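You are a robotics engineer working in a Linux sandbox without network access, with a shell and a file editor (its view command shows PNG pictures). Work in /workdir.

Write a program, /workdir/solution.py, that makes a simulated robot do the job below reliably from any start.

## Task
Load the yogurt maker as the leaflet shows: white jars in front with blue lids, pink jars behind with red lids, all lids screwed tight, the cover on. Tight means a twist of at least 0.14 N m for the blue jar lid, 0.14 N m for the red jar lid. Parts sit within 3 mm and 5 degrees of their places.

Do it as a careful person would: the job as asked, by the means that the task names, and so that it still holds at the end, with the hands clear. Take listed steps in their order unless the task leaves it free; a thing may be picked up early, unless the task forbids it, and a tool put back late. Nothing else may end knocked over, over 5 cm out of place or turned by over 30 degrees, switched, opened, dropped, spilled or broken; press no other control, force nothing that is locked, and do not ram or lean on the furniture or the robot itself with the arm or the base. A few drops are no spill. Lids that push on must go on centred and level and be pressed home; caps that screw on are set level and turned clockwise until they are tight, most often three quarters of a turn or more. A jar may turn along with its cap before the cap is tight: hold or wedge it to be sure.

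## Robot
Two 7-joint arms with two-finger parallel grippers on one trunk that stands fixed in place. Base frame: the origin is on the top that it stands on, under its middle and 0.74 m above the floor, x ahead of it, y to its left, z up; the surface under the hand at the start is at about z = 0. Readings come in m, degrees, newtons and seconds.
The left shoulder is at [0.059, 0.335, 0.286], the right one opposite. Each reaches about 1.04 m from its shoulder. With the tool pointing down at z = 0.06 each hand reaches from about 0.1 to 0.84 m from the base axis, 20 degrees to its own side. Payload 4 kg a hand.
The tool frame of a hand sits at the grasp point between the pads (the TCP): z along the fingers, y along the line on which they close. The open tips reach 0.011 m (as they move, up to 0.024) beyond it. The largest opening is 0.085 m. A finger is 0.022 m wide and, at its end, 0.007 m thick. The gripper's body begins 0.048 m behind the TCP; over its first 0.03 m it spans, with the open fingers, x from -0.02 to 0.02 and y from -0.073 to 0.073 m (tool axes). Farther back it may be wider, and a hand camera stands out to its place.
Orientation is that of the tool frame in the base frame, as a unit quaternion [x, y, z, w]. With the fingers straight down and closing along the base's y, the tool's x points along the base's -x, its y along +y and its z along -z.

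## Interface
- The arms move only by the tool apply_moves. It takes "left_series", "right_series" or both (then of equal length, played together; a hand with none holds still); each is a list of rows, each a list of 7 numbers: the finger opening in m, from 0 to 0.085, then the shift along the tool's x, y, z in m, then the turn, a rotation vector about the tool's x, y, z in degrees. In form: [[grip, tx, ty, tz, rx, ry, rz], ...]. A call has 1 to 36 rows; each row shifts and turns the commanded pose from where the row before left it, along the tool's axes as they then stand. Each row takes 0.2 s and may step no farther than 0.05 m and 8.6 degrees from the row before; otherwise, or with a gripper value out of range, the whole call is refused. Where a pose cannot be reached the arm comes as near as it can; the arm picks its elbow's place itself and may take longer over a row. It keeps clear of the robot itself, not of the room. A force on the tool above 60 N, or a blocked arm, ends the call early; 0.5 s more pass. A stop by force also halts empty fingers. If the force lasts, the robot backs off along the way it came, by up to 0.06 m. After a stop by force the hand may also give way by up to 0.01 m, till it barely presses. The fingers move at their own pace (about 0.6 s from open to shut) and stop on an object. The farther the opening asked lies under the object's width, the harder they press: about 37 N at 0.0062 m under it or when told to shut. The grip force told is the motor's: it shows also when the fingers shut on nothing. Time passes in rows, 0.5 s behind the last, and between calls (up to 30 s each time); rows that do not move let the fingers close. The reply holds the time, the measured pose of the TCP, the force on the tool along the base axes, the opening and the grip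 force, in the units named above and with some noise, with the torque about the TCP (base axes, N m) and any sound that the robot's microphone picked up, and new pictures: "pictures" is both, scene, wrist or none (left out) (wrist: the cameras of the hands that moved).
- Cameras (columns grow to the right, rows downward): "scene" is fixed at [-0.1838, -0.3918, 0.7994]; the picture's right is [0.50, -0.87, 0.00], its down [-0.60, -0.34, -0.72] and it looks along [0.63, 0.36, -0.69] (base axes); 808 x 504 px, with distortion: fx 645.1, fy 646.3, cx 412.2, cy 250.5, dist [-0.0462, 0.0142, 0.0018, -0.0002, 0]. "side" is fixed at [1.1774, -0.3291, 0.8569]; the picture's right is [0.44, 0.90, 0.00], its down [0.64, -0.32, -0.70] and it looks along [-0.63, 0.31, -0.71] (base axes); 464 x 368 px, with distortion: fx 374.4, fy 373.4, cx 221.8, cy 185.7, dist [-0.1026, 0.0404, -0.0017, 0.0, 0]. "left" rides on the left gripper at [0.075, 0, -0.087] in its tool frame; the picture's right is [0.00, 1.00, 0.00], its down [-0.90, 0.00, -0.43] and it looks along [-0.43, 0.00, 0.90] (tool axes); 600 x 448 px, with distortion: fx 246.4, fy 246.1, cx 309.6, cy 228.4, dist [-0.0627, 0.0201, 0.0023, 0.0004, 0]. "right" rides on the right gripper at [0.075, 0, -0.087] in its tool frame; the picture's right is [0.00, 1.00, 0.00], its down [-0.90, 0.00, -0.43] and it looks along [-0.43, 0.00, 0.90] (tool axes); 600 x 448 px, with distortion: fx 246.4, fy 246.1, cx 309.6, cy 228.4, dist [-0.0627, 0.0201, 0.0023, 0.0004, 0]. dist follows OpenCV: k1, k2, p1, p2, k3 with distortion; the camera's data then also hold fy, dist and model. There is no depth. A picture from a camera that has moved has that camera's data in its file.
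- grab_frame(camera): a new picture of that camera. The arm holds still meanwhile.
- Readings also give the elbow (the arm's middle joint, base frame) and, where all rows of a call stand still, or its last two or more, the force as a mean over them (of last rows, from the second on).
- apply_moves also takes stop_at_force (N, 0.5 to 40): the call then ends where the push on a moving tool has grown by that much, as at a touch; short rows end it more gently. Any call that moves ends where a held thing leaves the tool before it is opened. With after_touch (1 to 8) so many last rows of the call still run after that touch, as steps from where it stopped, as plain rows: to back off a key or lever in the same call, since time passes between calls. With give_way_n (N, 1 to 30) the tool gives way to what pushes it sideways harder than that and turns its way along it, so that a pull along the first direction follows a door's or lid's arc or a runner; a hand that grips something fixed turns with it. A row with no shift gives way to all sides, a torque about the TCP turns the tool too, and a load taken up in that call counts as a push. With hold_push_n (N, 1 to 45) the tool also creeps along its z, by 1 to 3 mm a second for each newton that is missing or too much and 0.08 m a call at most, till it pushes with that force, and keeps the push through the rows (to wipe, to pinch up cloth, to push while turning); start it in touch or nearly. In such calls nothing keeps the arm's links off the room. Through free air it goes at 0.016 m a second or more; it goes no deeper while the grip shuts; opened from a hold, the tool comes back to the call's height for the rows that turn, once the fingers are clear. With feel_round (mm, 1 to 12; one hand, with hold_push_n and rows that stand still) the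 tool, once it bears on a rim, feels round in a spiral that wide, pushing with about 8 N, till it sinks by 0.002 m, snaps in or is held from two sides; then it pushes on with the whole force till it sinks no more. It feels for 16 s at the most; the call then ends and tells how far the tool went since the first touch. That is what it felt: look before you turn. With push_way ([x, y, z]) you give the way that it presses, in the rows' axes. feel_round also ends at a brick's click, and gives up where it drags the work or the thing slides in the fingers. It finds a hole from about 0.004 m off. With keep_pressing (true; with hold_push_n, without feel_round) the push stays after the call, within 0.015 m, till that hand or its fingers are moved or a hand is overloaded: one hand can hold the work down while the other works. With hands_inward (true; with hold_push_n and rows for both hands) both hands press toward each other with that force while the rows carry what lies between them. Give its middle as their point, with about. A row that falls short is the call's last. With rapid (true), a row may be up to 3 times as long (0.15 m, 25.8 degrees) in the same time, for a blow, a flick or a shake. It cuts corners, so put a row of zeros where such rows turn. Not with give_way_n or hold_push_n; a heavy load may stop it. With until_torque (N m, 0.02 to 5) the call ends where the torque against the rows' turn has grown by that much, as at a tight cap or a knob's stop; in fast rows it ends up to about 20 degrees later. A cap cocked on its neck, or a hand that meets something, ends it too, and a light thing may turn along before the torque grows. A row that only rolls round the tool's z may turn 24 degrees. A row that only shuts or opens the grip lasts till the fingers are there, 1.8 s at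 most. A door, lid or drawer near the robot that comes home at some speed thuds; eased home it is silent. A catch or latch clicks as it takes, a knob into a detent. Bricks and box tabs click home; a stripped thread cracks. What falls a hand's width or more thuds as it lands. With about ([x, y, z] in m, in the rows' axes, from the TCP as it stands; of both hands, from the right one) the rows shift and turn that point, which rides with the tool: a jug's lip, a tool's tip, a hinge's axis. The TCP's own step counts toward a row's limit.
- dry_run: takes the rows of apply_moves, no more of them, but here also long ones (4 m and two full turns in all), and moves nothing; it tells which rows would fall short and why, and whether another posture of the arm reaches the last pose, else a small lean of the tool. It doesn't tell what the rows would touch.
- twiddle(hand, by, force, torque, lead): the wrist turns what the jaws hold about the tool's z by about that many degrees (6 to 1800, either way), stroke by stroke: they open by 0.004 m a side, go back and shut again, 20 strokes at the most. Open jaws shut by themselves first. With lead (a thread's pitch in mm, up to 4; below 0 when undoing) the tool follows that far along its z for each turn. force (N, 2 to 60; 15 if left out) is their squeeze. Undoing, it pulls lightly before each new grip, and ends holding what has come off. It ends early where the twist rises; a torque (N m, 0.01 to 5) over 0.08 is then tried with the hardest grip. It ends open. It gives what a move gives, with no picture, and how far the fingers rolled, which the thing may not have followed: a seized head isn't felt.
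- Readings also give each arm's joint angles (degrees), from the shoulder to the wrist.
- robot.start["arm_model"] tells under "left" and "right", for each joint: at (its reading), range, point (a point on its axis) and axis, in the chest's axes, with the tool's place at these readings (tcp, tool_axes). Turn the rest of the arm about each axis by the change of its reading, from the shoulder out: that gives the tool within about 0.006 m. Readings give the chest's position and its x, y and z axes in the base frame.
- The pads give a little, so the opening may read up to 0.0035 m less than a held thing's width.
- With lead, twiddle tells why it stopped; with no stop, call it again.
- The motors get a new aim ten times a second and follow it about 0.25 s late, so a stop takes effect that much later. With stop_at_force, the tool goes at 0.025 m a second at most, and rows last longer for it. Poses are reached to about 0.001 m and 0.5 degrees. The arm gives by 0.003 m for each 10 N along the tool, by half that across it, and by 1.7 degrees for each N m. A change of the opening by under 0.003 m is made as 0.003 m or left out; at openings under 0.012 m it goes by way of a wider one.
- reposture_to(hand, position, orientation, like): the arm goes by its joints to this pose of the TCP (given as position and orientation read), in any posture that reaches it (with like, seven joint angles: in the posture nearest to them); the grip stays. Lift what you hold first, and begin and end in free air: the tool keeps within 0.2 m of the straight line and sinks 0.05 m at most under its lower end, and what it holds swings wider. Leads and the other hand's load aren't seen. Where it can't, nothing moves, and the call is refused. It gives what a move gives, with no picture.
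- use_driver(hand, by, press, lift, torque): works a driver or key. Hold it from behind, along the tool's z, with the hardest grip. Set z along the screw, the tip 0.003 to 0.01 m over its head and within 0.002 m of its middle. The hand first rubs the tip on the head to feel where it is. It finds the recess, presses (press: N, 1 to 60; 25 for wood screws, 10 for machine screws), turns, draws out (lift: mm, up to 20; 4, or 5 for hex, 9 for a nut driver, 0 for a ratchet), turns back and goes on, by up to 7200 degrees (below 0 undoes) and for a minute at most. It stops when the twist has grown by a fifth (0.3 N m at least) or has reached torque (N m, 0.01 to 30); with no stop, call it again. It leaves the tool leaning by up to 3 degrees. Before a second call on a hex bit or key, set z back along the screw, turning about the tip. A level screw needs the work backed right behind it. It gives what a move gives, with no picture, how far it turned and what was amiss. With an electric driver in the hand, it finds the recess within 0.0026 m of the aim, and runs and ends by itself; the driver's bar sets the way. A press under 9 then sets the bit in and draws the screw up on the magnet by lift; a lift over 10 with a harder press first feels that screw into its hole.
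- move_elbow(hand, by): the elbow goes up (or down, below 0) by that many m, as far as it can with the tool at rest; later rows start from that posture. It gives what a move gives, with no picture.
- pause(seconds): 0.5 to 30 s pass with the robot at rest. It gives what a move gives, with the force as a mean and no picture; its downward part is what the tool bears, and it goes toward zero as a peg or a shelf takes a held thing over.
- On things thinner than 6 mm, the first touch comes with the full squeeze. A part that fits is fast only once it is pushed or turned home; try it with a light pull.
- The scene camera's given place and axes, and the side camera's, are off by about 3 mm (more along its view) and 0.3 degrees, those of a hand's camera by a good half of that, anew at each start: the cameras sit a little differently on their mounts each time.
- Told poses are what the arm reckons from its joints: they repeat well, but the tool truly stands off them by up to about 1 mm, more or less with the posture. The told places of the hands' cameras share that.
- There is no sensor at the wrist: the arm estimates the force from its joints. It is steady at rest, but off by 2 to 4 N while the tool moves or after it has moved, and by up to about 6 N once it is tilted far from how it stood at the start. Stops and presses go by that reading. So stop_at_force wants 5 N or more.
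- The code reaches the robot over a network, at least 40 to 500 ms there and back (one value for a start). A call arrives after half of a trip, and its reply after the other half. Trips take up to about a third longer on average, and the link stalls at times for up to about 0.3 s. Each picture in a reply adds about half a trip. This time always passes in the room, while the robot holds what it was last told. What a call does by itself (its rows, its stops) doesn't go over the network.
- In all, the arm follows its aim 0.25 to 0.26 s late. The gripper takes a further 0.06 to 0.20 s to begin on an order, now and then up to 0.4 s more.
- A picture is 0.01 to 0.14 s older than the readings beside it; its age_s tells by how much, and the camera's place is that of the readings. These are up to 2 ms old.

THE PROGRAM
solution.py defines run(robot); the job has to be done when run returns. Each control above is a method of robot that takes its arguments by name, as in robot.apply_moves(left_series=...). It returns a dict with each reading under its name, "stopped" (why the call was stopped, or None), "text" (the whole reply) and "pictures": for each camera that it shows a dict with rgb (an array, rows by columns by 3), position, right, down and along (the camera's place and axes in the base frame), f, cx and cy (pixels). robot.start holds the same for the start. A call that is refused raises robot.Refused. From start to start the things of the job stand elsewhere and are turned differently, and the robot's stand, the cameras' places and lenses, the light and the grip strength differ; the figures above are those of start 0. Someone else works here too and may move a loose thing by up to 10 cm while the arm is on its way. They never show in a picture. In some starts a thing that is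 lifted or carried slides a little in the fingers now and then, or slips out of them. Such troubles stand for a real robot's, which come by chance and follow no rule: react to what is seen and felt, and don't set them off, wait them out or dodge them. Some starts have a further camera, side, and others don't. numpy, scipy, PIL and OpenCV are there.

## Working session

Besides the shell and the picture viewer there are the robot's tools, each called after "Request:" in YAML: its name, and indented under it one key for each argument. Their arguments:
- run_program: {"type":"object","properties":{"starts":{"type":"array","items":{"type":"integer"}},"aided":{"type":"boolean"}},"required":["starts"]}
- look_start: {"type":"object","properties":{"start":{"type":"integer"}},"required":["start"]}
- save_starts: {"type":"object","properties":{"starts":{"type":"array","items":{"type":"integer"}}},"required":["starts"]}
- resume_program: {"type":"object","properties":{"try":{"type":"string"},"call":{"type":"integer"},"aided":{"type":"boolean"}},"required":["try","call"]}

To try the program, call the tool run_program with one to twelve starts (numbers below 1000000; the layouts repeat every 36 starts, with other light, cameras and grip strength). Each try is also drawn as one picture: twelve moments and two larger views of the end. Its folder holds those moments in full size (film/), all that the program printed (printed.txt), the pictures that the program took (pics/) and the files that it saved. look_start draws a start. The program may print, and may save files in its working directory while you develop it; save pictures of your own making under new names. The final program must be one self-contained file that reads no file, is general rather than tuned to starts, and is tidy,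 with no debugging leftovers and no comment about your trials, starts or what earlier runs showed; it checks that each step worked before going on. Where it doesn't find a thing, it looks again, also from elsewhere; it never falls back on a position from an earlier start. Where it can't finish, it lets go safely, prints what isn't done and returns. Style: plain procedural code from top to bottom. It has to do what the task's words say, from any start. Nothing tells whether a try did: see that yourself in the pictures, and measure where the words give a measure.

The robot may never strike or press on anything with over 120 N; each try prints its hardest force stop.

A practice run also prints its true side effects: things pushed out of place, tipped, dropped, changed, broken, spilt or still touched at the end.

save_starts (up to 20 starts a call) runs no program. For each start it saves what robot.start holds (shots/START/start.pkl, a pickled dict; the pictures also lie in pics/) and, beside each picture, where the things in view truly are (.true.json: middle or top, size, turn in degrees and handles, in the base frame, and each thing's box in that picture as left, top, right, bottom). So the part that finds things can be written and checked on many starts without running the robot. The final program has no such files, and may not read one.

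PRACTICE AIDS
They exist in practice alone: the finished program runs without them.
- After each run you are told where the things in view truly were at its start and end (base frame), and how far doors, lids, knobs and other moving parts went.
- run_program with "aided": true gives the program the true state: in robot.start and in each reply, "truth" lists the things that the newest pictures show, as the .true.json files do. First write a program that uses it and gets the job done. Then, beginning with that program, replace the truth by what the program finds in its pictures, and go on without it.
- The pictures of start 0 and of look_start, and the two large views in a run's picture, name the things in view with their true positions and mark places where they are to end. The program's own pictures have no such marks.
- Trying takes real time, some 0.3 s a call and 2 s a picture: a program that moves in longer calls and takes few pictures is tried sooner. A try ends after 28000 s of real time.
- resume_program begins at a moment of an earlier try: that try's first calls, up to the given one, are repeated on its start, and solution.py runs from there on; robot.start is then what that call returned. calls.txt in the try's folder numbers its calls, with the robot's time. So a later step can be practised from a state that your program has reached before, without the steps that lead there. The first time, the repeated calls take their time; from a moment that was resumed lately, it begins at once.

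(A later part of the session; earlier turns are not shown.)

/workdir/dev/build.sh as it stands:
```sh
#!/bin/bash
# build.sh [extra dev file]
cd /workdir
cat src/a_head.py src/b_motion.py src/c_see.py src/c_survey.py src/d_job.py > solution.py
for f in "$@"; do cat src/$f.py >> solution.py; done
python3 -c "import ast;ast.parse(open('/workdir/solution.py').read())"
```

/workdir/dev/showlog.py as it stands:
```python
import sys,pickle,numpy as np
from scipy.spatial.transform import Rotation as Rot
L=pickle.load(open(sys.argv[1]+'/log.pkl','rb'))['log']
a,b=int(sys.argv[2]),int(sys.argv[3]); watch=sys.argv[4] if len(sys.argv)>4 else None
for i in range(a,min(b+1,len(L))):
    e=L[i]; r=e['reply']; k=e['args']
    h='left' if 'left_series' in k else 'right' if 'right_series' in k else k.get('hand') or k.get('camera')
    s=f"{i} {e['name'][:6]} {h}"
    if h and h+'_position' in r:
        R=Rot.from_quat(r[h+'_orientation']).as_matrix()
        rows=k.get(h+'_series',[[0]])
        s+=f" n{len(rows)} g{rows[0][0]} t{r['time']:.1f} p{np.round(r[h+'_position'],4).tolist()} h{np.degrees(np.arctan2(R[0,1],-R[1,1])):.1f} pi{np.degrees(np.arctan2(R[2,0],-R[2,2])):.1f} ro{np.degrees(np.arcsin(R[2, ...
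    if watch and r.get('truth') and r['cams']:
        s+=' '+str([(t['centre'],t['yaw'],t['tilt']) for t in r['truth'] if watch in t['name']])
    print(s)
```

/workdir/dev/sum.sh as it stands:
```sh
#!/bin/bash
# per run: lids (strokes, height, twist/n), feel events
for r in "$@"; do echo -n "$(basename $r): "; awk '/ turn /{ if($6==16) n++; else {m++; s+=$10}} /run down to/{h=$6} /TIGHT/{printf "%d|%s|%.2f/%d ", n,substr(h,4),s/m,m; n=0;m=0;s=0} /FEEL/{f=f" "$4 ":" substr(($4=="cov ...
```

Request:
run_program:
  starts: [300,314,325,332,345,352,357,353,359,326,302,318]

```text
start 300: the program ran to its end; ended at 1240 s after 573 calls; force stops 0; side effects: none; picture: runs/040_start300/film.png
truly, at the start (base frame, m): yogurt maker base middle [0.584, 0.059, 0.027], turned -5.0 degrees; white yogurt jar middle [0.396, -0.076, 0.033], turned 6.0 degrees; white yogurt jar middle [0.321, 0.093, 0.033], turned -17.0 degrees; white yogurt jar middle [0.216, -0.102, 0.033], turned -23.0 degrees; pink yogurt jar middle [0.398, 0.071, 0.033], turned -3.0 degrees; pink yogurt jar middle [0.314, -0.099, 0.033], turned -1.0 degrees; pink yogurt jar middle [0.22, -0.013, 0.033], turned -8.0 degrees; clear cover middle [0.902, 0.082, 0.039], turned 166.0 degrees; blue jar lid middle [0.488, -0.118, 0.007], turned 1.0 degrees; blue jar lid middle [0.67, -0.121, 0.007], turned 12.0 degrees; blue jar lid middle [0.823, -0.147, 0.007], turned 14.0 degrees; red jar lid middle [0.567, -0.102, 0.007], turned 19.0 degrees; red jar lid middle [0.745, -0.095, 0.007], turned 0.0 degrees; red jar lid middle [0.945, -0.073, 0.007], turned -4.0 degrees; yogurt maker leaflet middle [0.542, 0.321, 0.133], turned 2.0 degrees
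truly, at the end (base frame, m): yogurt maker base middle [0.585, 0.059, 0.027], turned -5.0 degrees; white yogurt jar middle [0.58, 0.021, 0.051], turned 107.0 degrees; white yogurt jar middle [0.505, 0.029, 0.051], turned 54.0 degrees; white yogurt jar middle [0.657, 0.015, 0.051], turned -123.0 degrees; pink yogurt jar middle [0.664, 0.091, 0.051], turned 109.0 degrees; pink yogurt jar middle [0.587, 0.097, 0.051], turned 103.0 degrees; pink yogurt jar middle [0.512, 0.105, 0.051], turned 137.0 degrees; clear cover middle [0.585, 0.058, 0.085], turned 175.0 degrees; blue jar lid middle [0.657, 0.015, 0.079], turned -169.0 degrees; blue jar lid middle [0.58, 0.021, 0.079], turned -14.0 degrees; blue jar lid middle [0.505, 0.029, 0.079], turned 27.0 degrees; red jar lid middle [0.664, 0.091, 0.079], turned 59.0 degrees; red jar lid middle [0.587, 0.097, 0.079], turned 37.0 degrees; red jar lid middle [0.512, 0.105, 0.079], turned 1.0 degrees; yogurt maker leaflet middle [0.542, 0.321, 0.133], turned 2.0 degrees
[86 t182] confirm red lid False q0.00 [ 0.5661 -0.1028  0.    ] 
[87 t184] PICK False red lid left 240 0 0.0749 
[100 t203] search 6 []

start 314: the program ran to its end; ended at 1334 s after 591 calls; force stops 0; side effects: none; picture: runs/040_start314/film.png
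truly, at the start (base frame, m): yogurt maker base middle [0.6, 0.091, 0.027], turned -1.0 degrees; white yogurt jar middle [0.41, -0.041, 0.033], turned -14.0 degrees; white yogurt jar middle [0.311, 0.157, 0.033], turned 13.0 degrees; white yogurt jar middle [0.228, -0.031, 0.033], turned -27.0 degrees; pink yogurt jar middle [0.369, 0.067, 0.033], turned -27.0 degrees; pink yogurt jar middle [0.376, -0.144, 0.033], turned -5.0 degrees; pink yogurt jar middle [0.228, 0.092, 0.033], turned 19.0 degrees; clear cover middle [0.941, 0.082, 0.039], turned -1.0 degrees; blue jar lid middle [0.49, -0.108, 0.007], turned 1.0 degrees; blue jar lid middle [0.662, -0.091, 0.007], turned -53.0 degrees; blue jar lid middle [0.738, -0.18, 0.007], turned 17.0 degrees; red jar lid middle [0.566, -0.059, 0.007], turned 12.0 degrees; red jar lid middle [0.788, -0.099, 0.007], turned 5.0 degrees; red jar lid middle [0.907, -0.056, 0.007], turned -16.0 degrees; yogurt maker leaflet middle [0.539, 0.332, 0.133], turned 1.0 degrees
truly, at the end (base frame, m): yogurt maker base middle [0.601, 0.092, 0.027], turned -1.0 degrees; white yogurt jar middle [0.599, 0.054, 0.051], turned 179.0 degrees; white yogurt jar middle [0.523, 0.056, 0.051], turned -157.0 degrees; white yogurt jar middle [0.676, 0.053, 0.051], turned 60.0 degrees; pink yogurt jar middle [0.677, 0.129, 0.051], turned 98.0 degrees; pink yogurt jar middle [0.601, 0.131, 0.051], turned 93.0 degrees; pink yogurt jar middle [0.526, 0.132, 0.051], turned 179.0 degrees; clear cover middle [0.601, 0.093, 0.085], turned -1.0 degrees; blue jar lid middle [0.676, 0.053, 0.079], turned 10.0 degrees; blue jar lid middle [0.599, 0.054, 0.079], turned 83.0 degrees; blue jar lid middle [0.523, 0.056, 0.079], turned 164.0 degrees;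 red jar lid middle [0.677, 0.129, 0.079], turned 83.0 degrees; red jar lid middle [0.601, 0.131, 0.079], turned -2.0 degrees; red jar lid middle [0.526, 0.132, 0.079], turned -32.0 degrees; yogurt maker leaflet middle [0.539, 0.332, 0.133], turned 1.0 degrees
[43 t99] confirm pink jar False q0.00 [ 0.3751 -0.1432  0.    ] 
[44 t101] PICK False pink jar left 300 0 0.0765 
[57 t119] search 6 []

start 325: the program ran to its end; ended at 1107 s after 550 calls; force stops 0; side effects: none; picture: runs/040_start325/film.png
truly, at the start (base frame, m): yogurt maker base middle [0.54, 0.082, 0.027], turned -2.0 degrees; white yogurt jar middle [0.336, -0.062, 0.033], turned -92.0 degrees; white yogurt jar middle [0.305, 0.19, 0.033], turned 0.0 degrees; white yogurt jar middle [0.192, -0.138, 0.033], turned -8.0 degrees; pink yogurt jar middle [0.313, 0.104, 0.033], turned -16.0 degrees; pink yogurt jar middle [0.256, 0.002, 0.033], turned 4.0 degrees; pink yogurt jar middle [0.216, 0.132, 0.033], turned -18.0 degrees; clear cover middle [0.888, 0.08, 0.039], turned -3.0 degrees; blue jar lid middle [0.416, -0.117, 0.007], turned -16.0 degrees; blue jar lid middle [0.607, -0.088, 0.007], turned -26.0 degrees; blue jar lid middle [0.786, -0.163, 0.007], turned -21.0 degrees; red jar lid middle [0.52, -0.082, 0.007], turned -2.0 degrees; red jar lid middle [0.622, -0.184, 0.007], turned 31.0 degrees; red jar lid middle [0.89, -0.116, 0.007], turned -30.0 degrees; yogurt maker leaflet middle [0.557, 0.337, 0.133], turned 0.0 degrees
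truly, at the end (base frame, m): yogurt maker base middle [0.54, 0.082, 0.027], turned -2.0 degrees; white yogurt jar middle [0.539, 0.044, 0.051], turned -108.0 degrees; white yogurt jar middle [0.464, 0.047, 0.051], turned 51.0 degrees; white yogurt jar middle [0.614, 0.042, 0.051], turned 92.0 degrees; pink yogurt jar middle [0.542, 0.121, 0.051], turned 120.0 degrees; pink yogurt jar middle [0.618, 0.119, 0.051], turned 171.0 degrees; pink yogurt jar middle [0.465, 0.123, 0.051], turned 113.0 degrees; clear cover middle [0.542, 0.08, 0.085], turned -2.0 degrees; blue jar lid middle [0.614, 0.042, 0.079], turned 5.0 degrees; blue jar lid middle [0.539, 0.044, 0.079], turned -146.0 degrees; blue jar lid middle [0.464, 0.047, 0.079], turned -9.0 degrees; red jar lid middle [0.618, 0.119, 0.079], turned 51.0 degrees; red jar lid middle [0.542, 0.121, 0.079], turned 47.0 degrees; red jar lid middle [0.465, 0.123, 0.079], turned -12.0 degrees; yogurt maker leaflet middle [0.557, 0.337, 0.133], turned 0.0 degrees

start 332: the program ran to its end; ended at 1209 s after 569 calls; force stops 0; side effects: none; picture: runs/040_start332/film.png
truly, at the start (base frame, m): yogurt maker base middle [0.59, 0.072, 0.027], turned -13.0 degrees; white yogurt jar middle [0.402, -0.101, 0.033], turned -23.0 degrees; white yogurt jar middle [0.366, 0.182, 0.033], turned 8.0 degrees; white yogurt jar middle [0.228, -0.097, 0.033], turned 18.0 degrees; pink yogurt jar middle [0.391, 0.078, 0.033], turned -24.0 degrees; pink yogurt jar middle [0.318, -0.095, 0.033], turned 1.0 degrees; pink yogurt jar middle [0.263, 0.176, 0.033], turned -2.0 degrees; clear cover middle [0.896, 0.065, 0.039], turned 0.0 degrees; blue jar lid middle [0.487, -0.131, 0.007], turned -12.0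 degrees; blue jar lid middle [0.66, -0.095, 0.007], turned 0.0 degrees; blue jar lid middle [0.826, -0.119, 0.007], turned -33.0 degrees; red jar lid middle [0.571, -0.14, 0.007], turned 12.0 degrees; red jar lid middle [0.734, -0.123, 0.007], turned -7.0 degrees; red jar lid middle [0.941, -0.141, 0.007], turned 17.0 degrees; yogurt maker leaflet middle [0.523, 0.328, 0.133], turned -1.0 degrees
truly, at the end (base frame, m): yogurt maker base middle [0.591, 0.072, 0.027], turned -13.0 degrees; white yogurt jar middle [0.657, 0.019, 0.051], turned 130.0 degrees; white yogurt jar middle [0.507, 0.052, 0.051], turned -149.0 degrees; white yogurt jar middle [0.582, 0.035, 0.051], turned 113.0 degrees; pink yogurt jar middle [0.673, 0.093, 0.051], turned 156.0 degrees; pink yogurt jar middle [0.598, 0.109, 0.051], turned 143.0 degrees; pink yogurt jar middle [0.525, 0.127, 0.051], turned 106.0 degrees; clear cover middle [0.591, 0.071, 0.085], turned -13.0 degrees; blue jar lid middle [0.657, 0.019, 0.079], turned 82.0 degrees; blue jar lid middle [0.582, 0.035, 0.079], turned -33.0 degrees; blue jar lid middle [0.507, 0.052, 0.079], turned 6.0 degrees; red jar lid middle [0.673, 0.093, 0.079], turned 87.0 degrees; red jar lid middle [0.598, 0.109, 0.079], turned 50.0 degrees; red jar lid middle [0.525, 0.127, 0.079], turned 50.0 degrees; yogurt maker leaflet middle [0.523, 0.328, 0.133], turned -1.0 degrees
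[332 t704] confirm blue lid False q0.00 [ 0.4877 -0.1315  0.    ] 
[333 t706] PICK False blue lid left 315 0 0.0744 
[348 t727] search 6 []

start 345: the program ran to its end; ended at 1112 s after 535 calls; force stops 0; side effects: none; picture: runs/040_start345/film.png
truly, at the start (base frame, m): yogurt maker base middle [0.58, 0.07, 0.027], turned 2.0 degrees; white yogurt jar middle [0.4, -0.026, 0.033], turned 6.0 degrees; white yogurt jar middle [0.323, 0.063, 0.033], turned -13.0 degrees; white yogurt jar middle [0.201, -0.07, 0.033], turned 19.0 degrees; pink yogurt jar middle [0.401, 0.062, 0.033], turned 5.0 degrees; pink yogurt jar middle [0.366, -0.127, 0.033], turned 8.0 degrees; pink yogurt jar middle [0.23, 0.095, 0.033], turned 22.0 degrees; clear cover middle [0.902, 0.1, 0.039], turned 0.0 degrees; blue jar lid middle [0.467, -0.106, 0.007], turned 0.0 degrees; blue jar lid middle [0.661, -0.107, 0.007], turned -2.0 degrees; blue jar lid middle [0.84, -0.079, 0.007], turned 55.0 degrees; red jar lid middle [0.564, -0.124, 0.007], turned 21.0 degrees; red jar lid middle [0.751, -0.141, 0.007], turned -1.0 degrees; red jar lid middle [0.944, -0.142, 0.007], turned -44.0 degrees; yogurt maker leaflet middle [0.499, 0.305, 0.133], turned -2.0 degrees
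truly, at the end (base frame, m): yogurt maker base middle [0.581, 0.07, 0.027], turned 2.0 degrees; white yogurt jar middle [0.581, 0.032, 0.051], turned 118.0 degrees; white yogurt jar middle [0.506, 0.029, 0.051], turned -174.0 degrees; white yogurt jar middle [0.658, 0.036, 0.051], turned 103.0 degrees; pink yogurt jar middle [0.578, 0.108, 0.051], turned 152.0 degrees; pink yogurt jar middle [0.655, 0.112, 0.051], turned -154.0 degrees; pink yogurt jar middle [0.504, 0.106, 0.051], turned 159.0 degrees; clear cover middle [0.58, 0.07, 0.085], turned 2.0 degrees; blue jar lid middle [0.658, 0.036, 0.079], turned 27.0 degrees; blue jar lid middle [0.581, 0.032, 0.079], turned 51.0 degrees; blue jar lid middle [0.506, 0.029, 0.079], turned -167.0 degrees; red jar lid middle [0.655, 0.112, 0.079], turned 84.0 degrees; red jar lid middle [0.578, 0.108, 0.079], turned 75.0 degrees; red jar lid middle [0.504, 0.106, 0.079], turned -31.0 degrees; yogurt maker leaflet middle [0.499, 0.305, 0.133], turned -2.0 degrees

start 352: the program ran to its end; ended at 1177 s after 554 calls; force stops 0; side effects: none; picture: runs/040_start352/film.png
truly, at the start (base frame, m): yogurt maker base middle [0.6, 0.091, 0.027], turned 3.0 degrees; white yogurt jar middle [0.411, -0.017, 0.033], turned -2.0 degrees; white yogurt jar middle [0.38, 0.15, 0.033], turned 3.0 degrees; white yogurt jar middle [0.301, 0.049, 0.033], turned 2.0 degrees; pink yogurt jar middle [0.381, 0.066, 0.033], turned -20.0 degrees; pink yogurt jar middle [0.335, -0.047, 0.033], turned 9.0 degrees; pink yogurt jar middle [0.228, -0.007, 0.033], turned 8.0 degrees; clear cover middle [0.925, 0.061, 0.039], turned -5.0 degrees; blue jar lid middle [0.426, -0.126, 0.007], turned -155.0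 degrees; blue jar lid middle [0.654, -0.102, 0.007], turned -4.0 degrees; blue jar lid middle [0.824, -0.102, 0.007], turned 7.0 degrees; red jar lid middle [0.561, -0.143, 0.007], turned -13.0 degrees; red jar lid middle [0.734, -0.111, 0.007], turned 5.0 degrees; red jar lid middle [0.93, -0.12, 0.007], turned 9.0 degrees; yogurt maker leaflet middle [0.589, 0.317, 0.133], turned -3.0 degrees
truly, at the end (base frame, m): yogurt maker base middle [0.601, 0.091, 0.027], turned 3.0 degrees; white yogurt jar middle [0.679, 0.058, 0.051], turned 39.0 degrees; white yogurt jar middle [0.526, 0.05, 0.051], turned 86.0 degrees; white yogurt jar middle [0.602, 0.053, 0.051], turned 136.0 degrees; pink yogurt jar middle [0.523, 0.126, 0.051], turned -179.0 degrees; pink yogurt jar middle [0.675, 0.133, 0.051], turned -164.0 degrees; pink yogurt jar middle [0.599, 0.13, 0.051], turned -134.0 degrees; clear cover middle [0.601, 0.091, 0.085], turned 2.0 degrees; blue jar lid middle [0.679, 0.058, 0.079], turned -140.0 degrees; blue jar lid middle [0.602, 0.053, 0.079], turned 67.0 degrees; blue jar lid middle [0.526, 0.05, 0.079], turned 33.0 degrees; red jar lid middle [0.675, 0.133, 0.079], turned 77.0 degrees; red jar lid middle [0.599, 0.13, 0.079], turned 50.0 degrees; red jar lid middle [0.523, 0.126, 0.079], turned 105.0 degrees

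start 357: the program ran to its end; ended at 1164 s after 545 calls; force stops 0; side effects: none; picture: runs/040_start357/film.png
truly, at the start (base frame, m): yogurt maker base middle [0.596, 0.089, 0.027], turned -4.0 degrees; white yogurt jar middle [0.397, -0.077, 0.033], turned -12.0 degrees; white yogurt jar middle [0.306, 0.096, 0.033], turned 18.0 degrees; white yogurt jar middle [0.197, -0.051, 0.033], turned 29.0 degrees; pink yogurt jar middle [0.393, 0.124, 0.033], turned -11.0 degrees; pink yogurt jar middle [0.307, -0.06, 0.033], turned 4.0 degrees; pink yogurt jar middle [0.203, 0.14, 0.033], turned -23.0 degrees; clear cover middle [0.92, 0.094, 0.039], turned 9.0 degrees; blue jar lid middle [0.491, -0.108, 0.007], turned 175.0 degrees; blue jar lid middle [0.668, -0.131, 0.007], turned 16.0 degrees; blue jar lid middle [0.819, -0.079, 0.007], turned -9.0 degrees; red jar lid middle [0.579, -0.082, 0.007], turned -10.0 degrees; red jar lid middle [0.745, -0.095, 0.007], turned 0.0 degrees; red jar lid middle [0.946, -0.11, 0.007], turned 6.0 degrees; yogurt maker leaflet middle [0.675, 0.313, 0.133], turned 0.0 degrees
truly, at the end (base frame, m): yogurt maker base middle [0.596, 0.089, 0.027], turned -4.0 degrees; white yogurt jar middle [0.669, 0.047, 0.051], turned 38.0 degrees; white yogurt jar middle [0.517, 0.058, 0.051], turned 90.0 degrees; white yogurt jar middle [0.593, 0.052, 0.051], turned 121.0 degrees; pink yogurt jar middle [0.599, 0.129, 0.051], turned 86.0 degrees; pink yogurt jar middle [0.675, 0.123, 0.051], turned 132.0 degrees; pink yogurt jar middle [0.523, 0.134, 0.051], turned 88.0 degrees; clear cover middle [0.598, 0.089, 0.085], turned -5.0 degrees; blue jar lid middle [0.669, 0.047, 0.079], turned 158.0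 degrees; blue jar lid middle [0.593, 0.052, 0.079], turned 34.0 degrees; blue jar lid middle [0.517, 0.058, 0.079], turned 4.0 degrees; red jar lid middle [0.675, 0.123, 0.079], turned 36.0 degrees; red jar lid middle [0.599, 0.129, 0.079], turned -30.0 degrees; red jar lid middle [0.523, 0.134, 0.079], turned 22.0 degrees

start 353: the program ran to its end; ended at 1248 s after 596 calls; force stops 0; side effects: none; picture: runs/040_start353/film.png
truly, at the start (base frame, m): yogurt maker base middle [0.345, -0.221, 0.027], turned -91.0 degrees; white yogurt jar middle [0.201, -0.01, 0.033], turned -59.0 degrees; white yogurt jar middle [0.466, 0.074, 0.033], turned -99.0 degrees; white yogurt jar middle [0.139, 0.148, 0.033], turned -98.0 degrees; pink yogurt jar middle [0.346, -0.028, 0.033], turned -96.0 degrees; pink yogurt jar middle [0.284, 0.081, 0.033], turned -58.0 degrees; pink yogurt jar middle [0.455, 0.199, 0.033], turned -120.0 degrees; clear cover middle [0.382, -0.522, 0.039], turned -99.0 degrees; blue jar lid middle [0.186, -0.099, 0.007], turned -96.0 degrees; blue jar lid middle [0.204, -0.258, 0.007], turned -97.0 degrees; blue jar lid middle [0.138, -0.43, 0.007], turned -76.0 degrees; red jar lid middle [0.203, -0.184, 0.007], turned -91.0 degrees; red jar lid middle [0.198, -0.349, 0.007], turned -99.0 degrees; red jar lid middle [0.135, -0.528, 0.007], turned -101.0 degrees; yogurt maker leaflet middle [0.614, -0.106, 0.133], turned -90.0 degrees
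truly, at the end (base frame, m): yogurt maker base middle [0.345, -0.222, 0.027], turned -91.0 degrees; white yogurt jar middle [0.308, -0.22, 0.051], turned 58.0 degrees; white yogurt jar middle [0.307, -0.296, 0.051], turned 29.0 degrees; white yogurt jar middle [0.307, -0.145, 0.051], turned -48.0 degrees; pink yogurt jar middle [0.381, -0.297, 0.051], turned -16.0 degrees; pink yogurt jar middle [0.385, -0.145, 0.051], turned 24.0 degrees; pink yogurt jar middle [0.384, -0.221, 0.051], turned -31.0 degrees; clear cover middle [0.344, -0.222, 0.085], turned 89.0 degrees; blue jar lid middle [0.307, -0.296, 0.079], turned -89.0 degrees; blue jar lid middle [0.308, -0.22, 0.079], turned -134.0 degrees; blue jar lid middle [0.307, -0.145, 0.079], turned -4.0 degrees; red jar lid middle [0.384, -0.221, 0.079], turned -80.0 degrees; red jar lid middle [0.385, -0.145, 0.079], turned -140.0 degrees; red jar lid middle [0.381, -0.297, 0.079], turned -9.0 degrees
[40 t84] confirm pink jar False q0.00 [ 0.3453 -0.0283  0.    ] 
[41 t86] PICK False pink jar left 300 15 0.0763 
[54 t100] search 6 []
[583 t1212] not felt to rest foot 0.1011

start 359: the program ran to its end; ended at 1170 s after 551 calls; force stops 0; side effects: none; picture: runs/040_start359/film.png
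truly, at the start (base frame, m): yogurt maker base middle [0.616, 0.098, 0.027], turned -177.0 degrees; white yogurt jar middle [0.4, -0.006, 0.033], turned -8.0 degrees; white yogurt jar middle [0.328, 0.178, 0.033], turned 3.0 degrees; white yogurt jar middle [0.368, -0.134, 0.033], turned -16.0 degrees; pink yogurt jar middle [0.4, 0.094, 0.033], turned 7.0 degrees; pink yogurt jar middle [0.307, 0.018, 0.033], turned -7.0 degrees; pink yogurt jar middle [0.221, 0.19, 0.033], turned 24.0 degrees; clear cover middle [0.928, 0.075, 0.039], turned 3.0 degrees; blue jar lid middle [0.48, -0.113, 0.007], turned -52.0 degrees; blue jar lid middle [0.661, -0.081, 0.007], turned 6.0 degrees; blue jar lid middle [0.694, -0.205, 0.007], turned -101.0 degrees; red jar lid middle [0.579, -0.093, 0.007], turned -18.0 degrees; red jar lid middle [0.748, -0.119, 0.007], turned 17.0 degrees; red jar lid middle [0.941, -0.086, 0.007], turned 18.0 degrees; yogurt maker leaflet middle [0.619, 0.325, 0.133], turned 3.0 degrees
truly, at the end (base frame, m): yogurt maker base middle [0.616, 0.098, 0.027], turned -177.0 degrees; white yogurt jar middle [0.615, 0.137, 0.051], turned 66.0 degrees; white yogurt jar middle [0.538, 0.133, 0.051], turned 57.0 degrees; white yogurt jar middle [0.69, 0.141, 0.051], turned 58.0 degrees; pink yogurt jar middle [0.694, 0.065, 0.051], turned 159.0 degrees; pink yogurt jar middle [0.617, 0.061, 0.051], turned -168.0 degrees; pink yogurt jar middle [0.541, 0.057, 0.051], turned 106.0 degrees; clear cover middle [0.616, 0.098, 0.085], turned 4.0 degrees; blue jar lid middle [0.69, 0.141, 0.079], turned -35.0 degrees; blue jar lid middle [0.615, 0.137, 0.079], turned 12.0 degrees; blue jar lid middle [0.538, 0.133, 0.079], turned -77.0 degrees; red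 jar lid middle [0.694, 0.065, 0.079], turned 6.0 degrees; red jar lid middle [0.617, 0.061, 0.079], turned 118.0 degrees; red jar lid middle [0.541, 0.057, 0.079], turned 71.0 degrees

start 326: the program ran to its end; ended at 1186 s after 566 calls; force stops 0; side effects: none; picture: runs/040_start326/film.png
truly, at the start (base frame, m): yogurt maker base middle [0.495, -0.167, 0.027], turned -40.0 degrees; white yogurt jar middle [0.267, -0.099, 0.033], turned -72.0 degrees; white yogurt jar middle [0.251, 0.03, 0.033], turned -41.0 degrees; white yogurt jar middle [0.112, 0.022, 0.033], turned -45.0 degrees; pink yogurt jar middle [0.387, 0.031, 0.033], turned -26.0 degrees; pink yogurt jar middle [0.145, -0.127, 0.033], turned -40.0 degrees; pink yogurt jar middle [0.339, 0.173, 0.033], turned -38.0 degrees; clear cover middle [0.69, -0.384, 0.039], turned -42.0 degrees; blue jar lid middle [0.233, -0.204, 0.007], turned -49.0 degrees; blue jar lid middle [0.416, -0.312, 0.007], turned -68.0 degrees; blue jar lid middle [0.447, -0.493, 0.007], turned -59.0 degrees; red jar lid middle [0.363, -0.247, 0.007], turned -44.0 degrees; red jar lid middle [0.347, -0.364, 0.007], turned -50.0 degrees; red jar lid middle [0.595, -0.519, 0.007], turned -31.0 degrees; yogurt maker leaflet middle [0.636, 0.044, 0.133], turned -43.0 degrees
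truly, at the end (base frame, m): yogurt maker base middle [0.496, -0.167, 0.027], turned -40.0 degrees; white yogurt jar middle [0.47, -0.195, 0.051], turned -46.0 degrees; white yogurt jar middle [0.529, -0.244, 0.051], turned 23.0 degrees; white yogurt jar middle [0.414, -0.146, 0.051], turned 70.0 degrees; pink yogurt jar middle [0.577, -0.186, 0.051], turned 46.0 degrees; pink yogurt jar middle [0.519, -0.137, 0.051], turned 75.0 degrees; pink yogurt jar middle [0.461, -0.088, 0.051], turned 36.0 degrees; clear cover middle [0.496, -0.167, 0.085], turned -40.0 degrees; blue jar lid middle [0.414, -0.146, 0.079], turned -39.0 degrees; blue jar lid middle [0.47, -0.195, 0.079], turned -119.0 degrees; blue jar lid middle [0.529, -0.244, 0.079], turned -48.0 degrees; red jar lid middle [0.461, -0.088, 0.079], turned -113.0 degrees; red jar lid middle [0.519, -0.137, 0.079], turned -72.0 degrees; red jar lid middle [0.577, -0.186, 0.079], turned -71.0 degrees

start 302: the program ran to its end; ended at 1152 s after 560 calls; force stops 0; side effects: none; picture: runs/040_start302/film.png
truly, at the start (base frame, m): yogurt maker base middle [0.453, -0.16, 0.027], turned -41.0 degrees; white yogurt jar middle [0.226, -0.12, 0.033], turned -54.0 degrees; white yogurt jar middle [0.26, 0.03, 0.033], turned -25.0 degrees; white yogurt jar middle [0.102, 0.052, 0.033], turned -15.0 degrees; pink yogurt jar middle [0.347, 0.0, 0.033], turned -49.0 degrees; pink yogurt jar middle [0.126, -0.136, 0.033], turned -26.0 degrees; pink yogurt jar middle [0.177, 0.113, 0.033], turned -63.0 degrees; clear cover middle [0.696, -0.377, 0.039], turned -43.0 degrees; blue jar lid middle [0.245, -0.21, 0.007], turned -40.0 degrees; blue jar lid middle [0.376, -0.332, 0.007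], turned -39.0 degrees; blue jar lid middle [0.347, -0.442, 0.007], turned -15.0 degrees; red jar lid middle [0.323, -0.252, 0.007], turned -41.0 degrees; red jar lid middle [0.49, -0.423, 0.007], turned -36.0 degrees; red jar lid middle [0.61, -0.533, 0.007], turned -11.0 degrees; yogurt maker leaflet middle [0.584, 0.068, 0.133], turned -53.0 degrees
truly, at the end (base frame, m): yogurt maker base middle [0.453, -0.16, 0.027], turned -41.0 degrees; white yogurt jar middle [0.428, -0.188, 0.051], turned -97.0 degrees; white yogurt jar middle [0.485, -0.238, 0.051], turned 51.0 degrees; white yogurt jar middle [0.37, -0.139, 0.051], turned 27.0 degrees; pink yogurt jar middle [0.477, -0.131, 0.051], turned 54.0 degrees; pink yogurt jar middle [0.421, -0.081, 0.051], turned 99.0 degrees; pink yogurt jar middle [0.534, -0.181, 0.051], turned -11.0 degrees; clear cover middle [0.453, -0.158, 0.085], turned -41.0 degrees; blue jar lid middle [0.428, -0.188, 0.079], turned -120.0 degrees; blue jar lid middle [0.485, -0.238, 0.079], turned -52.0 degrees; blue jar lid middle [0.37, -0.139, 0.079], turned 3.0 degrees; red jar lid middle [0.421, -0.081, 0.079], turned 69.0 degrees; red jar lid middle [0.534, -0.181, 0.079], turned -44.0 degrees; red jar lid middle [0.477, -0.131, 0.079], turned -28.0 degrees

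start 318: the program ran to its end; ended at 1198 s after 602 calls; force stops 0; side effects: none; picture: runs/040_start318/film.png
truly, at the start (base frame, m): yogurt maker base middle [0.399, -0.27, 0.027], turned -90.0 degrees; white yogurt jar middle [0.281, -0.057, 0.033], turned 82.0 degrees; white yogurt jar middle [0.449, 0.033, 0.033], turned -55.0 degrees; white yogurt jar middle [0.191, 0.048, 0.033], turned -111.0 degrees; pink yogurt jar middle [0.443, -0.091, 0.033], turned -84.0 degrees; pink yogurt jar middle [0.347, 0.068, 0.033], turned -83.0 degrees; pink yogurt jar middle [0.476, 0.131, 0.033], turned -112.0 degrees; clear cover middle [0.42, -0.567, 0.039], turned -86.0 degrees; blue jar lid middle [0.23, -0.141, 0.007], turned -99.0 degrees; blue jar lid middle [0.244, -0.316, 0.007], turned -85.0 degrees; blue jar lid middle [0.268, -0.471, 0.007], turned -81.0 degrees; red jar lid middle [0.232, -0.221, 0.007], turned 178.0 degrees; red jar lid middle [0.255, -0.395, 0.007], turned -90.0 degrees; red jar lid middle [0.16, -0.536, 0.007], turned -60.0 degrees; yogurt maker leaflet middle [0.643, -0.151, 0.133], turned -91.0 degrees
truly, at the end (base frame, m): yogurt maker base middle [0.399, -0.27, 0.027], turned -90.0 degrees; white yogurt jar middle [0.36, -0.193, 0.051], turned 176.0 degrees; white yogurt jar middle [0.362, -0.269, 0.051], turned 33.0 degrees; white yogurt jar middle [0.361, -0.345, 0.051], turned -101.0 degrees; pink yogurt jar middle [0.437, -0.269, 0.051], turned -43.0 degrees; pink yogurt jar middle [0.437, -0.345, 0.051], turned -34.0 degrees; pink yogurt jar middle [0.436, -0.193, 0.051], turned -52.0 degrees; clear cover middle [0.398, -0.269, 0.085], turned 90.0 degrees; blue jar lid middle [0.361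, -0.345, 0.079], turned -96.0 degrees; blue jar lid middle [0.362, -0.269, 0.079], turned -114.0 degrees; blue jar lid middle [0.36, -0.193, 0.079], turned -51.0 degrees; red jar lid middle [0.437, -0.345, 0.079], turned 152.0 degrees; red jar lid middle [0.436, -0.193, 0.079], turned 104.0 degrees; red jar lid middle [0.437, -0.269, 0.079], turned 47.0 degrees
[319 t653] confirm white jar False q0.12 [ 0.2889 -0.0639  0.    ] 
[320 t654] PICK False white jar left 300 0 0.0762 
[332 t666] search 6 []
```

```bash
cd /workdir; ls runs/040_start353; dev/sum.sh runs/040_*; tail -16 runs/040_start353/events.txt | cut -c1-150; python3 dev/showlog.py runs/040_start353 574 595 | cut -c1-210
```

```text
calls.txt
events.txt
film
film.png
log.pkl
pics
printed.txt
solution.py
040_start300: 3|713|0.19/3 3|722|0.34/3 3|717|0.22/3 4|711|0.29/3 3|722|0.21/3 3|723|0.22/3  feel blue:771
040_start302: 3|721|0.19/3 3|720|0.18/4 3|720|0.21/3 3|721|0.19/3 4|719|0.21/3 3|723|0.29/3  feel red:763 blue:764 cover:454
040_start314: 3|715|0.15/8 3|717|0.22/3 3|718|0.21/3 3|716|0.20/3 3|714|0.18/3 3|717|0.18/3  feel blue:768
040_start318: 3|724|0.27/3 3|722|0.30/3 3|721|0.23/3 3|722|0.38/3 3|712|0.14/8 3|723|0.36/3  feel red:765 red:769 cover:451
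040_start325: 3|722|0.19/3 3|719|0.20/3 3|721|0.23/3 3|720|0.23/3 4|723|0.26/3 3|719|0.18/3  feel blue:767 cover:454
040_start326: 3|725|0.31/3 3|723|0.26/3 3|720|0.42/3 3|722|0.22/3 3|723|0.17/5 3|719|0.16/5  feel red:775 red:765
040_start332: 3|719|0.24/3 3|718|0.21/3 3|720|0.27/3 3|719|0.22/3 3|718|0.27/3 3|720|0.25/3  feel
040_start345: 3|725|0.27/3 3|722|0.18/3 3|723|0.21/3 3|724|0.22/3 3|725|0.25/3 3|722|0.17/3  feel
040_start352: 3|722|0.21/3 3|723|0.28/3 4|723|0.23/3 3|725|0.25/3 3|717|0.30/3 3|721|0.20/3  feel blue:765 blue:766
040_start353: 3|722|0.30/3 3|722|0.19/3 3|721|0.14/6 3|720|0.26/3 3|721|0.17/3 3|724|0.14/3  feel red:767 red:764 blue:787 cover:490 cover:436
040_start357: 3|726|0.23/3 3|726|0.17/3 3|726|0.27/3 3|726|0.22/3 3|721|0.22/3 3|721|0.21/3  feel red:766
040_start359: 3|721|0.20/3 3|728|0.27/3 3|726|0.32/3 3|722|0.17/4 3|721|0.24/3 3|722|0.18/3  feel blue:767
[555 t1149] turn right 30 44 touch 0.0713 twist 0.19 [-4.8, -3.2, 43.9] 0.0
[561 t1157] turn right 30 44 touch 0.0715 twist 0.11 [-5.5, -3.7, 44.9] 0.0
[562 t1158] TIGHT 0.14
[565 t1164] confirm cover True q0.97 [ 0.3814 -0.5204  0.    ] 
[567 t1168] confirm cover True q0.60 [ 0.382  -0.5195  0.    ] 
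[570 t1174] PICK True cover right 261 0 0.0139 
[574 t1183] confirm base True q0.48 [ 0.3462 -0.2206  0.    ] 
[577 t1189] lower False foot 0.0542 0.0139 [-0.9, 1.1, -3.5]
[581 t1194] lower False foot 0.0498 0.0139 [0.6, 0.5, -2.9]
[582 t1211] FEEL cover foot 0.0490 ['[-0.0027, -0.0019, -0.0005]'] 
[583 t1212] not felt to rest foot 0.1011
[584 t1212] confirm base True q0.44 [ 0.3462 -0.2209  0.    ] 
[587 t1218] lower False foot 0.0531 0.0139 [-0.8, 2.9, -4.1]
[591 t1222] lower False foot 0.0487 0.0139 [-0.2, 0.2, -2.4]
[592 t1239] FEEL cover foot 0.0436 ['[-0.0017, -0.0032, -0.0049]'] 
[594 t1242] PUT True cover None off [0. 0.] yaw -0.5
574 grab_f right
575 apply_ right n1 g0.0 t1184.2 p[0.3459, -0.2204, 0.191] h92.9 pi0.0 ro-0.2 F[0.1, 1.2, -4.3] T[-0.17, 0.05, -0.15] w0.0139  
576 apply_ right n15 g0.0 t1188.1 p[0.3462, -0.2206, 0.139] h93.4 pi0.1 ro-0.1 F[-0.8, 1.1, -3.2] T[-0.16, -0.15, -0.14] w0.0139 {'stop_at_force': 6} stopped in row 15 (right hand): the force on the tool change
577 apply_ right n2 g0.0 t1189.2 p[0.3466, -0.2201, 0.139] h93.3 pi0.1 ro-0.1 F[-0.9, 1.1, -3.5] T[-0.07, -0.2, 0.07] w0.0139 {'stop_at_force': 6} stopped in row 2 (right hand): the force on the tool changed by
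578 apply_ right n1 g0.0 t1190.8 p[0.3461, -0.2214, 0.1433] h93.3 pi0.1 ro-0.1 F[-1.7, 0.0, -2.6] T[0.04, -0.1, 0.01] w0.0139  
579 apply_ right n1 g0.0 t1191.6 p[0.3462, -0.2206, 0.1435] h89.1 pi0.1 ro-0.1 F[-0.7, -0.1, -3.6] T[0.05, -0.13, -0.07] w0.0139  
580 apply_ right n5 g0.0 t1193.1 p[0.3455, -0.2207, 0.1348] h89.1 pi0.4 ro0.1 F[-0.5, 0.3, -2.6] T[0.01, -0.03, -0.07] w0.0139 {'stop_at_force': 6} stopped in row 4 (right hand): the force on the tool changed b
581 apply_ right n3 g0.0 t1194.2 p[0.3459, -0.2204, 0.1348] h89.0 pi0.2 ro0.1 F[0.6, 0.5, -2.9] T[-0.01, 0.2, -0.12] w0.0139 {'stop_at_force': 6} stopped in row 2 (right hand): the force on the tool changed by 
582 apply_ right n2 g0.0 t1211.1 p[0.3434, -0.2224, 0.134] h89.4 pi-0.1 ro0.7 F[8.2, 1.1, 2.5] T[-0.05, -0.29, -0.49] w0.0139 {'hold_push_n': 8, 'feel_round': 4, 'push_way': [-0.004254957365407217, -0.001378310
583 apply_ right n3 g0.0 t1212.3 p[0.3383, -0.2226, 0.1861] h90.4 pi-0.2 ro-0.9 F[0.6, 0.5, -4.3] T[-0.06, 0.12, -0.17] w0.0139  
584 grab_f right
585 apply_ right n1 g0.0 t1213.3 p[0.3473, -0.2213, 0.1855] h92.8 pi0.2 ro0.1 F[0.0, 1.2, -3.9] T[-0.12, -0.05, -0.04] w0.0139  
586 apply_ right n13 g0.0 t1216.8 p[0.3455, -0.221, 0.1389] h92.9 pi-0.4 ro0.2 F[-0.9, 1.9, -2.8] T[-0.22, -0.22, -0.03] w0.0139 {'stop_at_force': 6} stopped in row 13 (right hand): the force on the tool change
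587 apply_ right n1 g0.0 t1217.9 p[0.3467, -0.2207, 0.1381] h93.0 pi-0.2 ro0.2 F[-0.8, 2.9, -4.1] T[-0.24, -0.15, -0.22] w0.0139 {'stop_at_force': 6} stopped in row 1 (right hand): the force on the tool changed
588 apply_ right n1 g0.0 t1218.7 p[0.3462, -0.2208, 0.1429] h93.0 pi0.0 ro-0.2 F[-1.5, 1.4, -3.4] T[-0.22, -0.22, -0.07] w0.0139  
589 apply_ right n1 g0.0 t1219.5 p[0.3458, -0.2213, 0.1429] h89.4 pi0.4 ro-0.1 F[0.0, 1.4, -3.0] T[-0.16, -0.05, -0.15] w0.0139  
590 apply_ right n5 g0.0 t1221.0 p[0.3463, -0.2206, 0.1336] h89.4 pi0.5 ro-0.0 F[0.0, 0.1, -1.2] T[0.03, 0.02, -0.13] w0.0139 {'stop_at_force': 6} stopped in row 5 (right hand): the force on the tool changed by
591 apply_ right n3 g0.0 t1222.1 p[0.3465, -0.2203, 0.1337] h88.9 pi0.3 ro-0.2 F[-0.2, 0.2, -2.4] T[0.02, -0.06, -0.16] w0.0139 {'stop_at_force': 6} stopped in row 2 (right hand): the force on the tool changed 
592 apply_ right n2 g0.0 t1239.3 p[0.3452, -0.224, 0.1286] h88.9 pi-1.4 ro0.1 F[-0.6, -2.3, 6.7] T[0.0, -0.01, -0.18] w0.0139 {'hold_push_n': 8, 'feel_round': 4, 'push_way': [-0.005629092043856508, 0.0028845596
593 apply_ right n2 g0.03 t1241.1 p[0.345, -0.2242, 0.1285] h88.9 pi-1.5 ro0.0 F[-0.1, 0.7, 0.1] T[-0.11, -0.05, -0.12] w0.0304  
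594 apply_ right n4 g0.03 t1242.5 p[0.345, -0.2229, 0.1865] h89.4 pi-0.9 ro0.2 F[-0.9, 0.2, -0.7] T[0.02, -0.16, -0.11] w0.0304  
595 move_e right n1 g0 t1244.4 p[0.3448, -0.2232, 0.1861] h89.4 pi-0.9 ro0.1 F[-0.8, 0.4, -0.9] T[-0.17, -0.06, -0.21] w0.0304 {'by': 0.4} 
```

```bash
cd /workdir; cp -r src dev/src_040; dev/build.sh log force3
```

```text
(no output)
```

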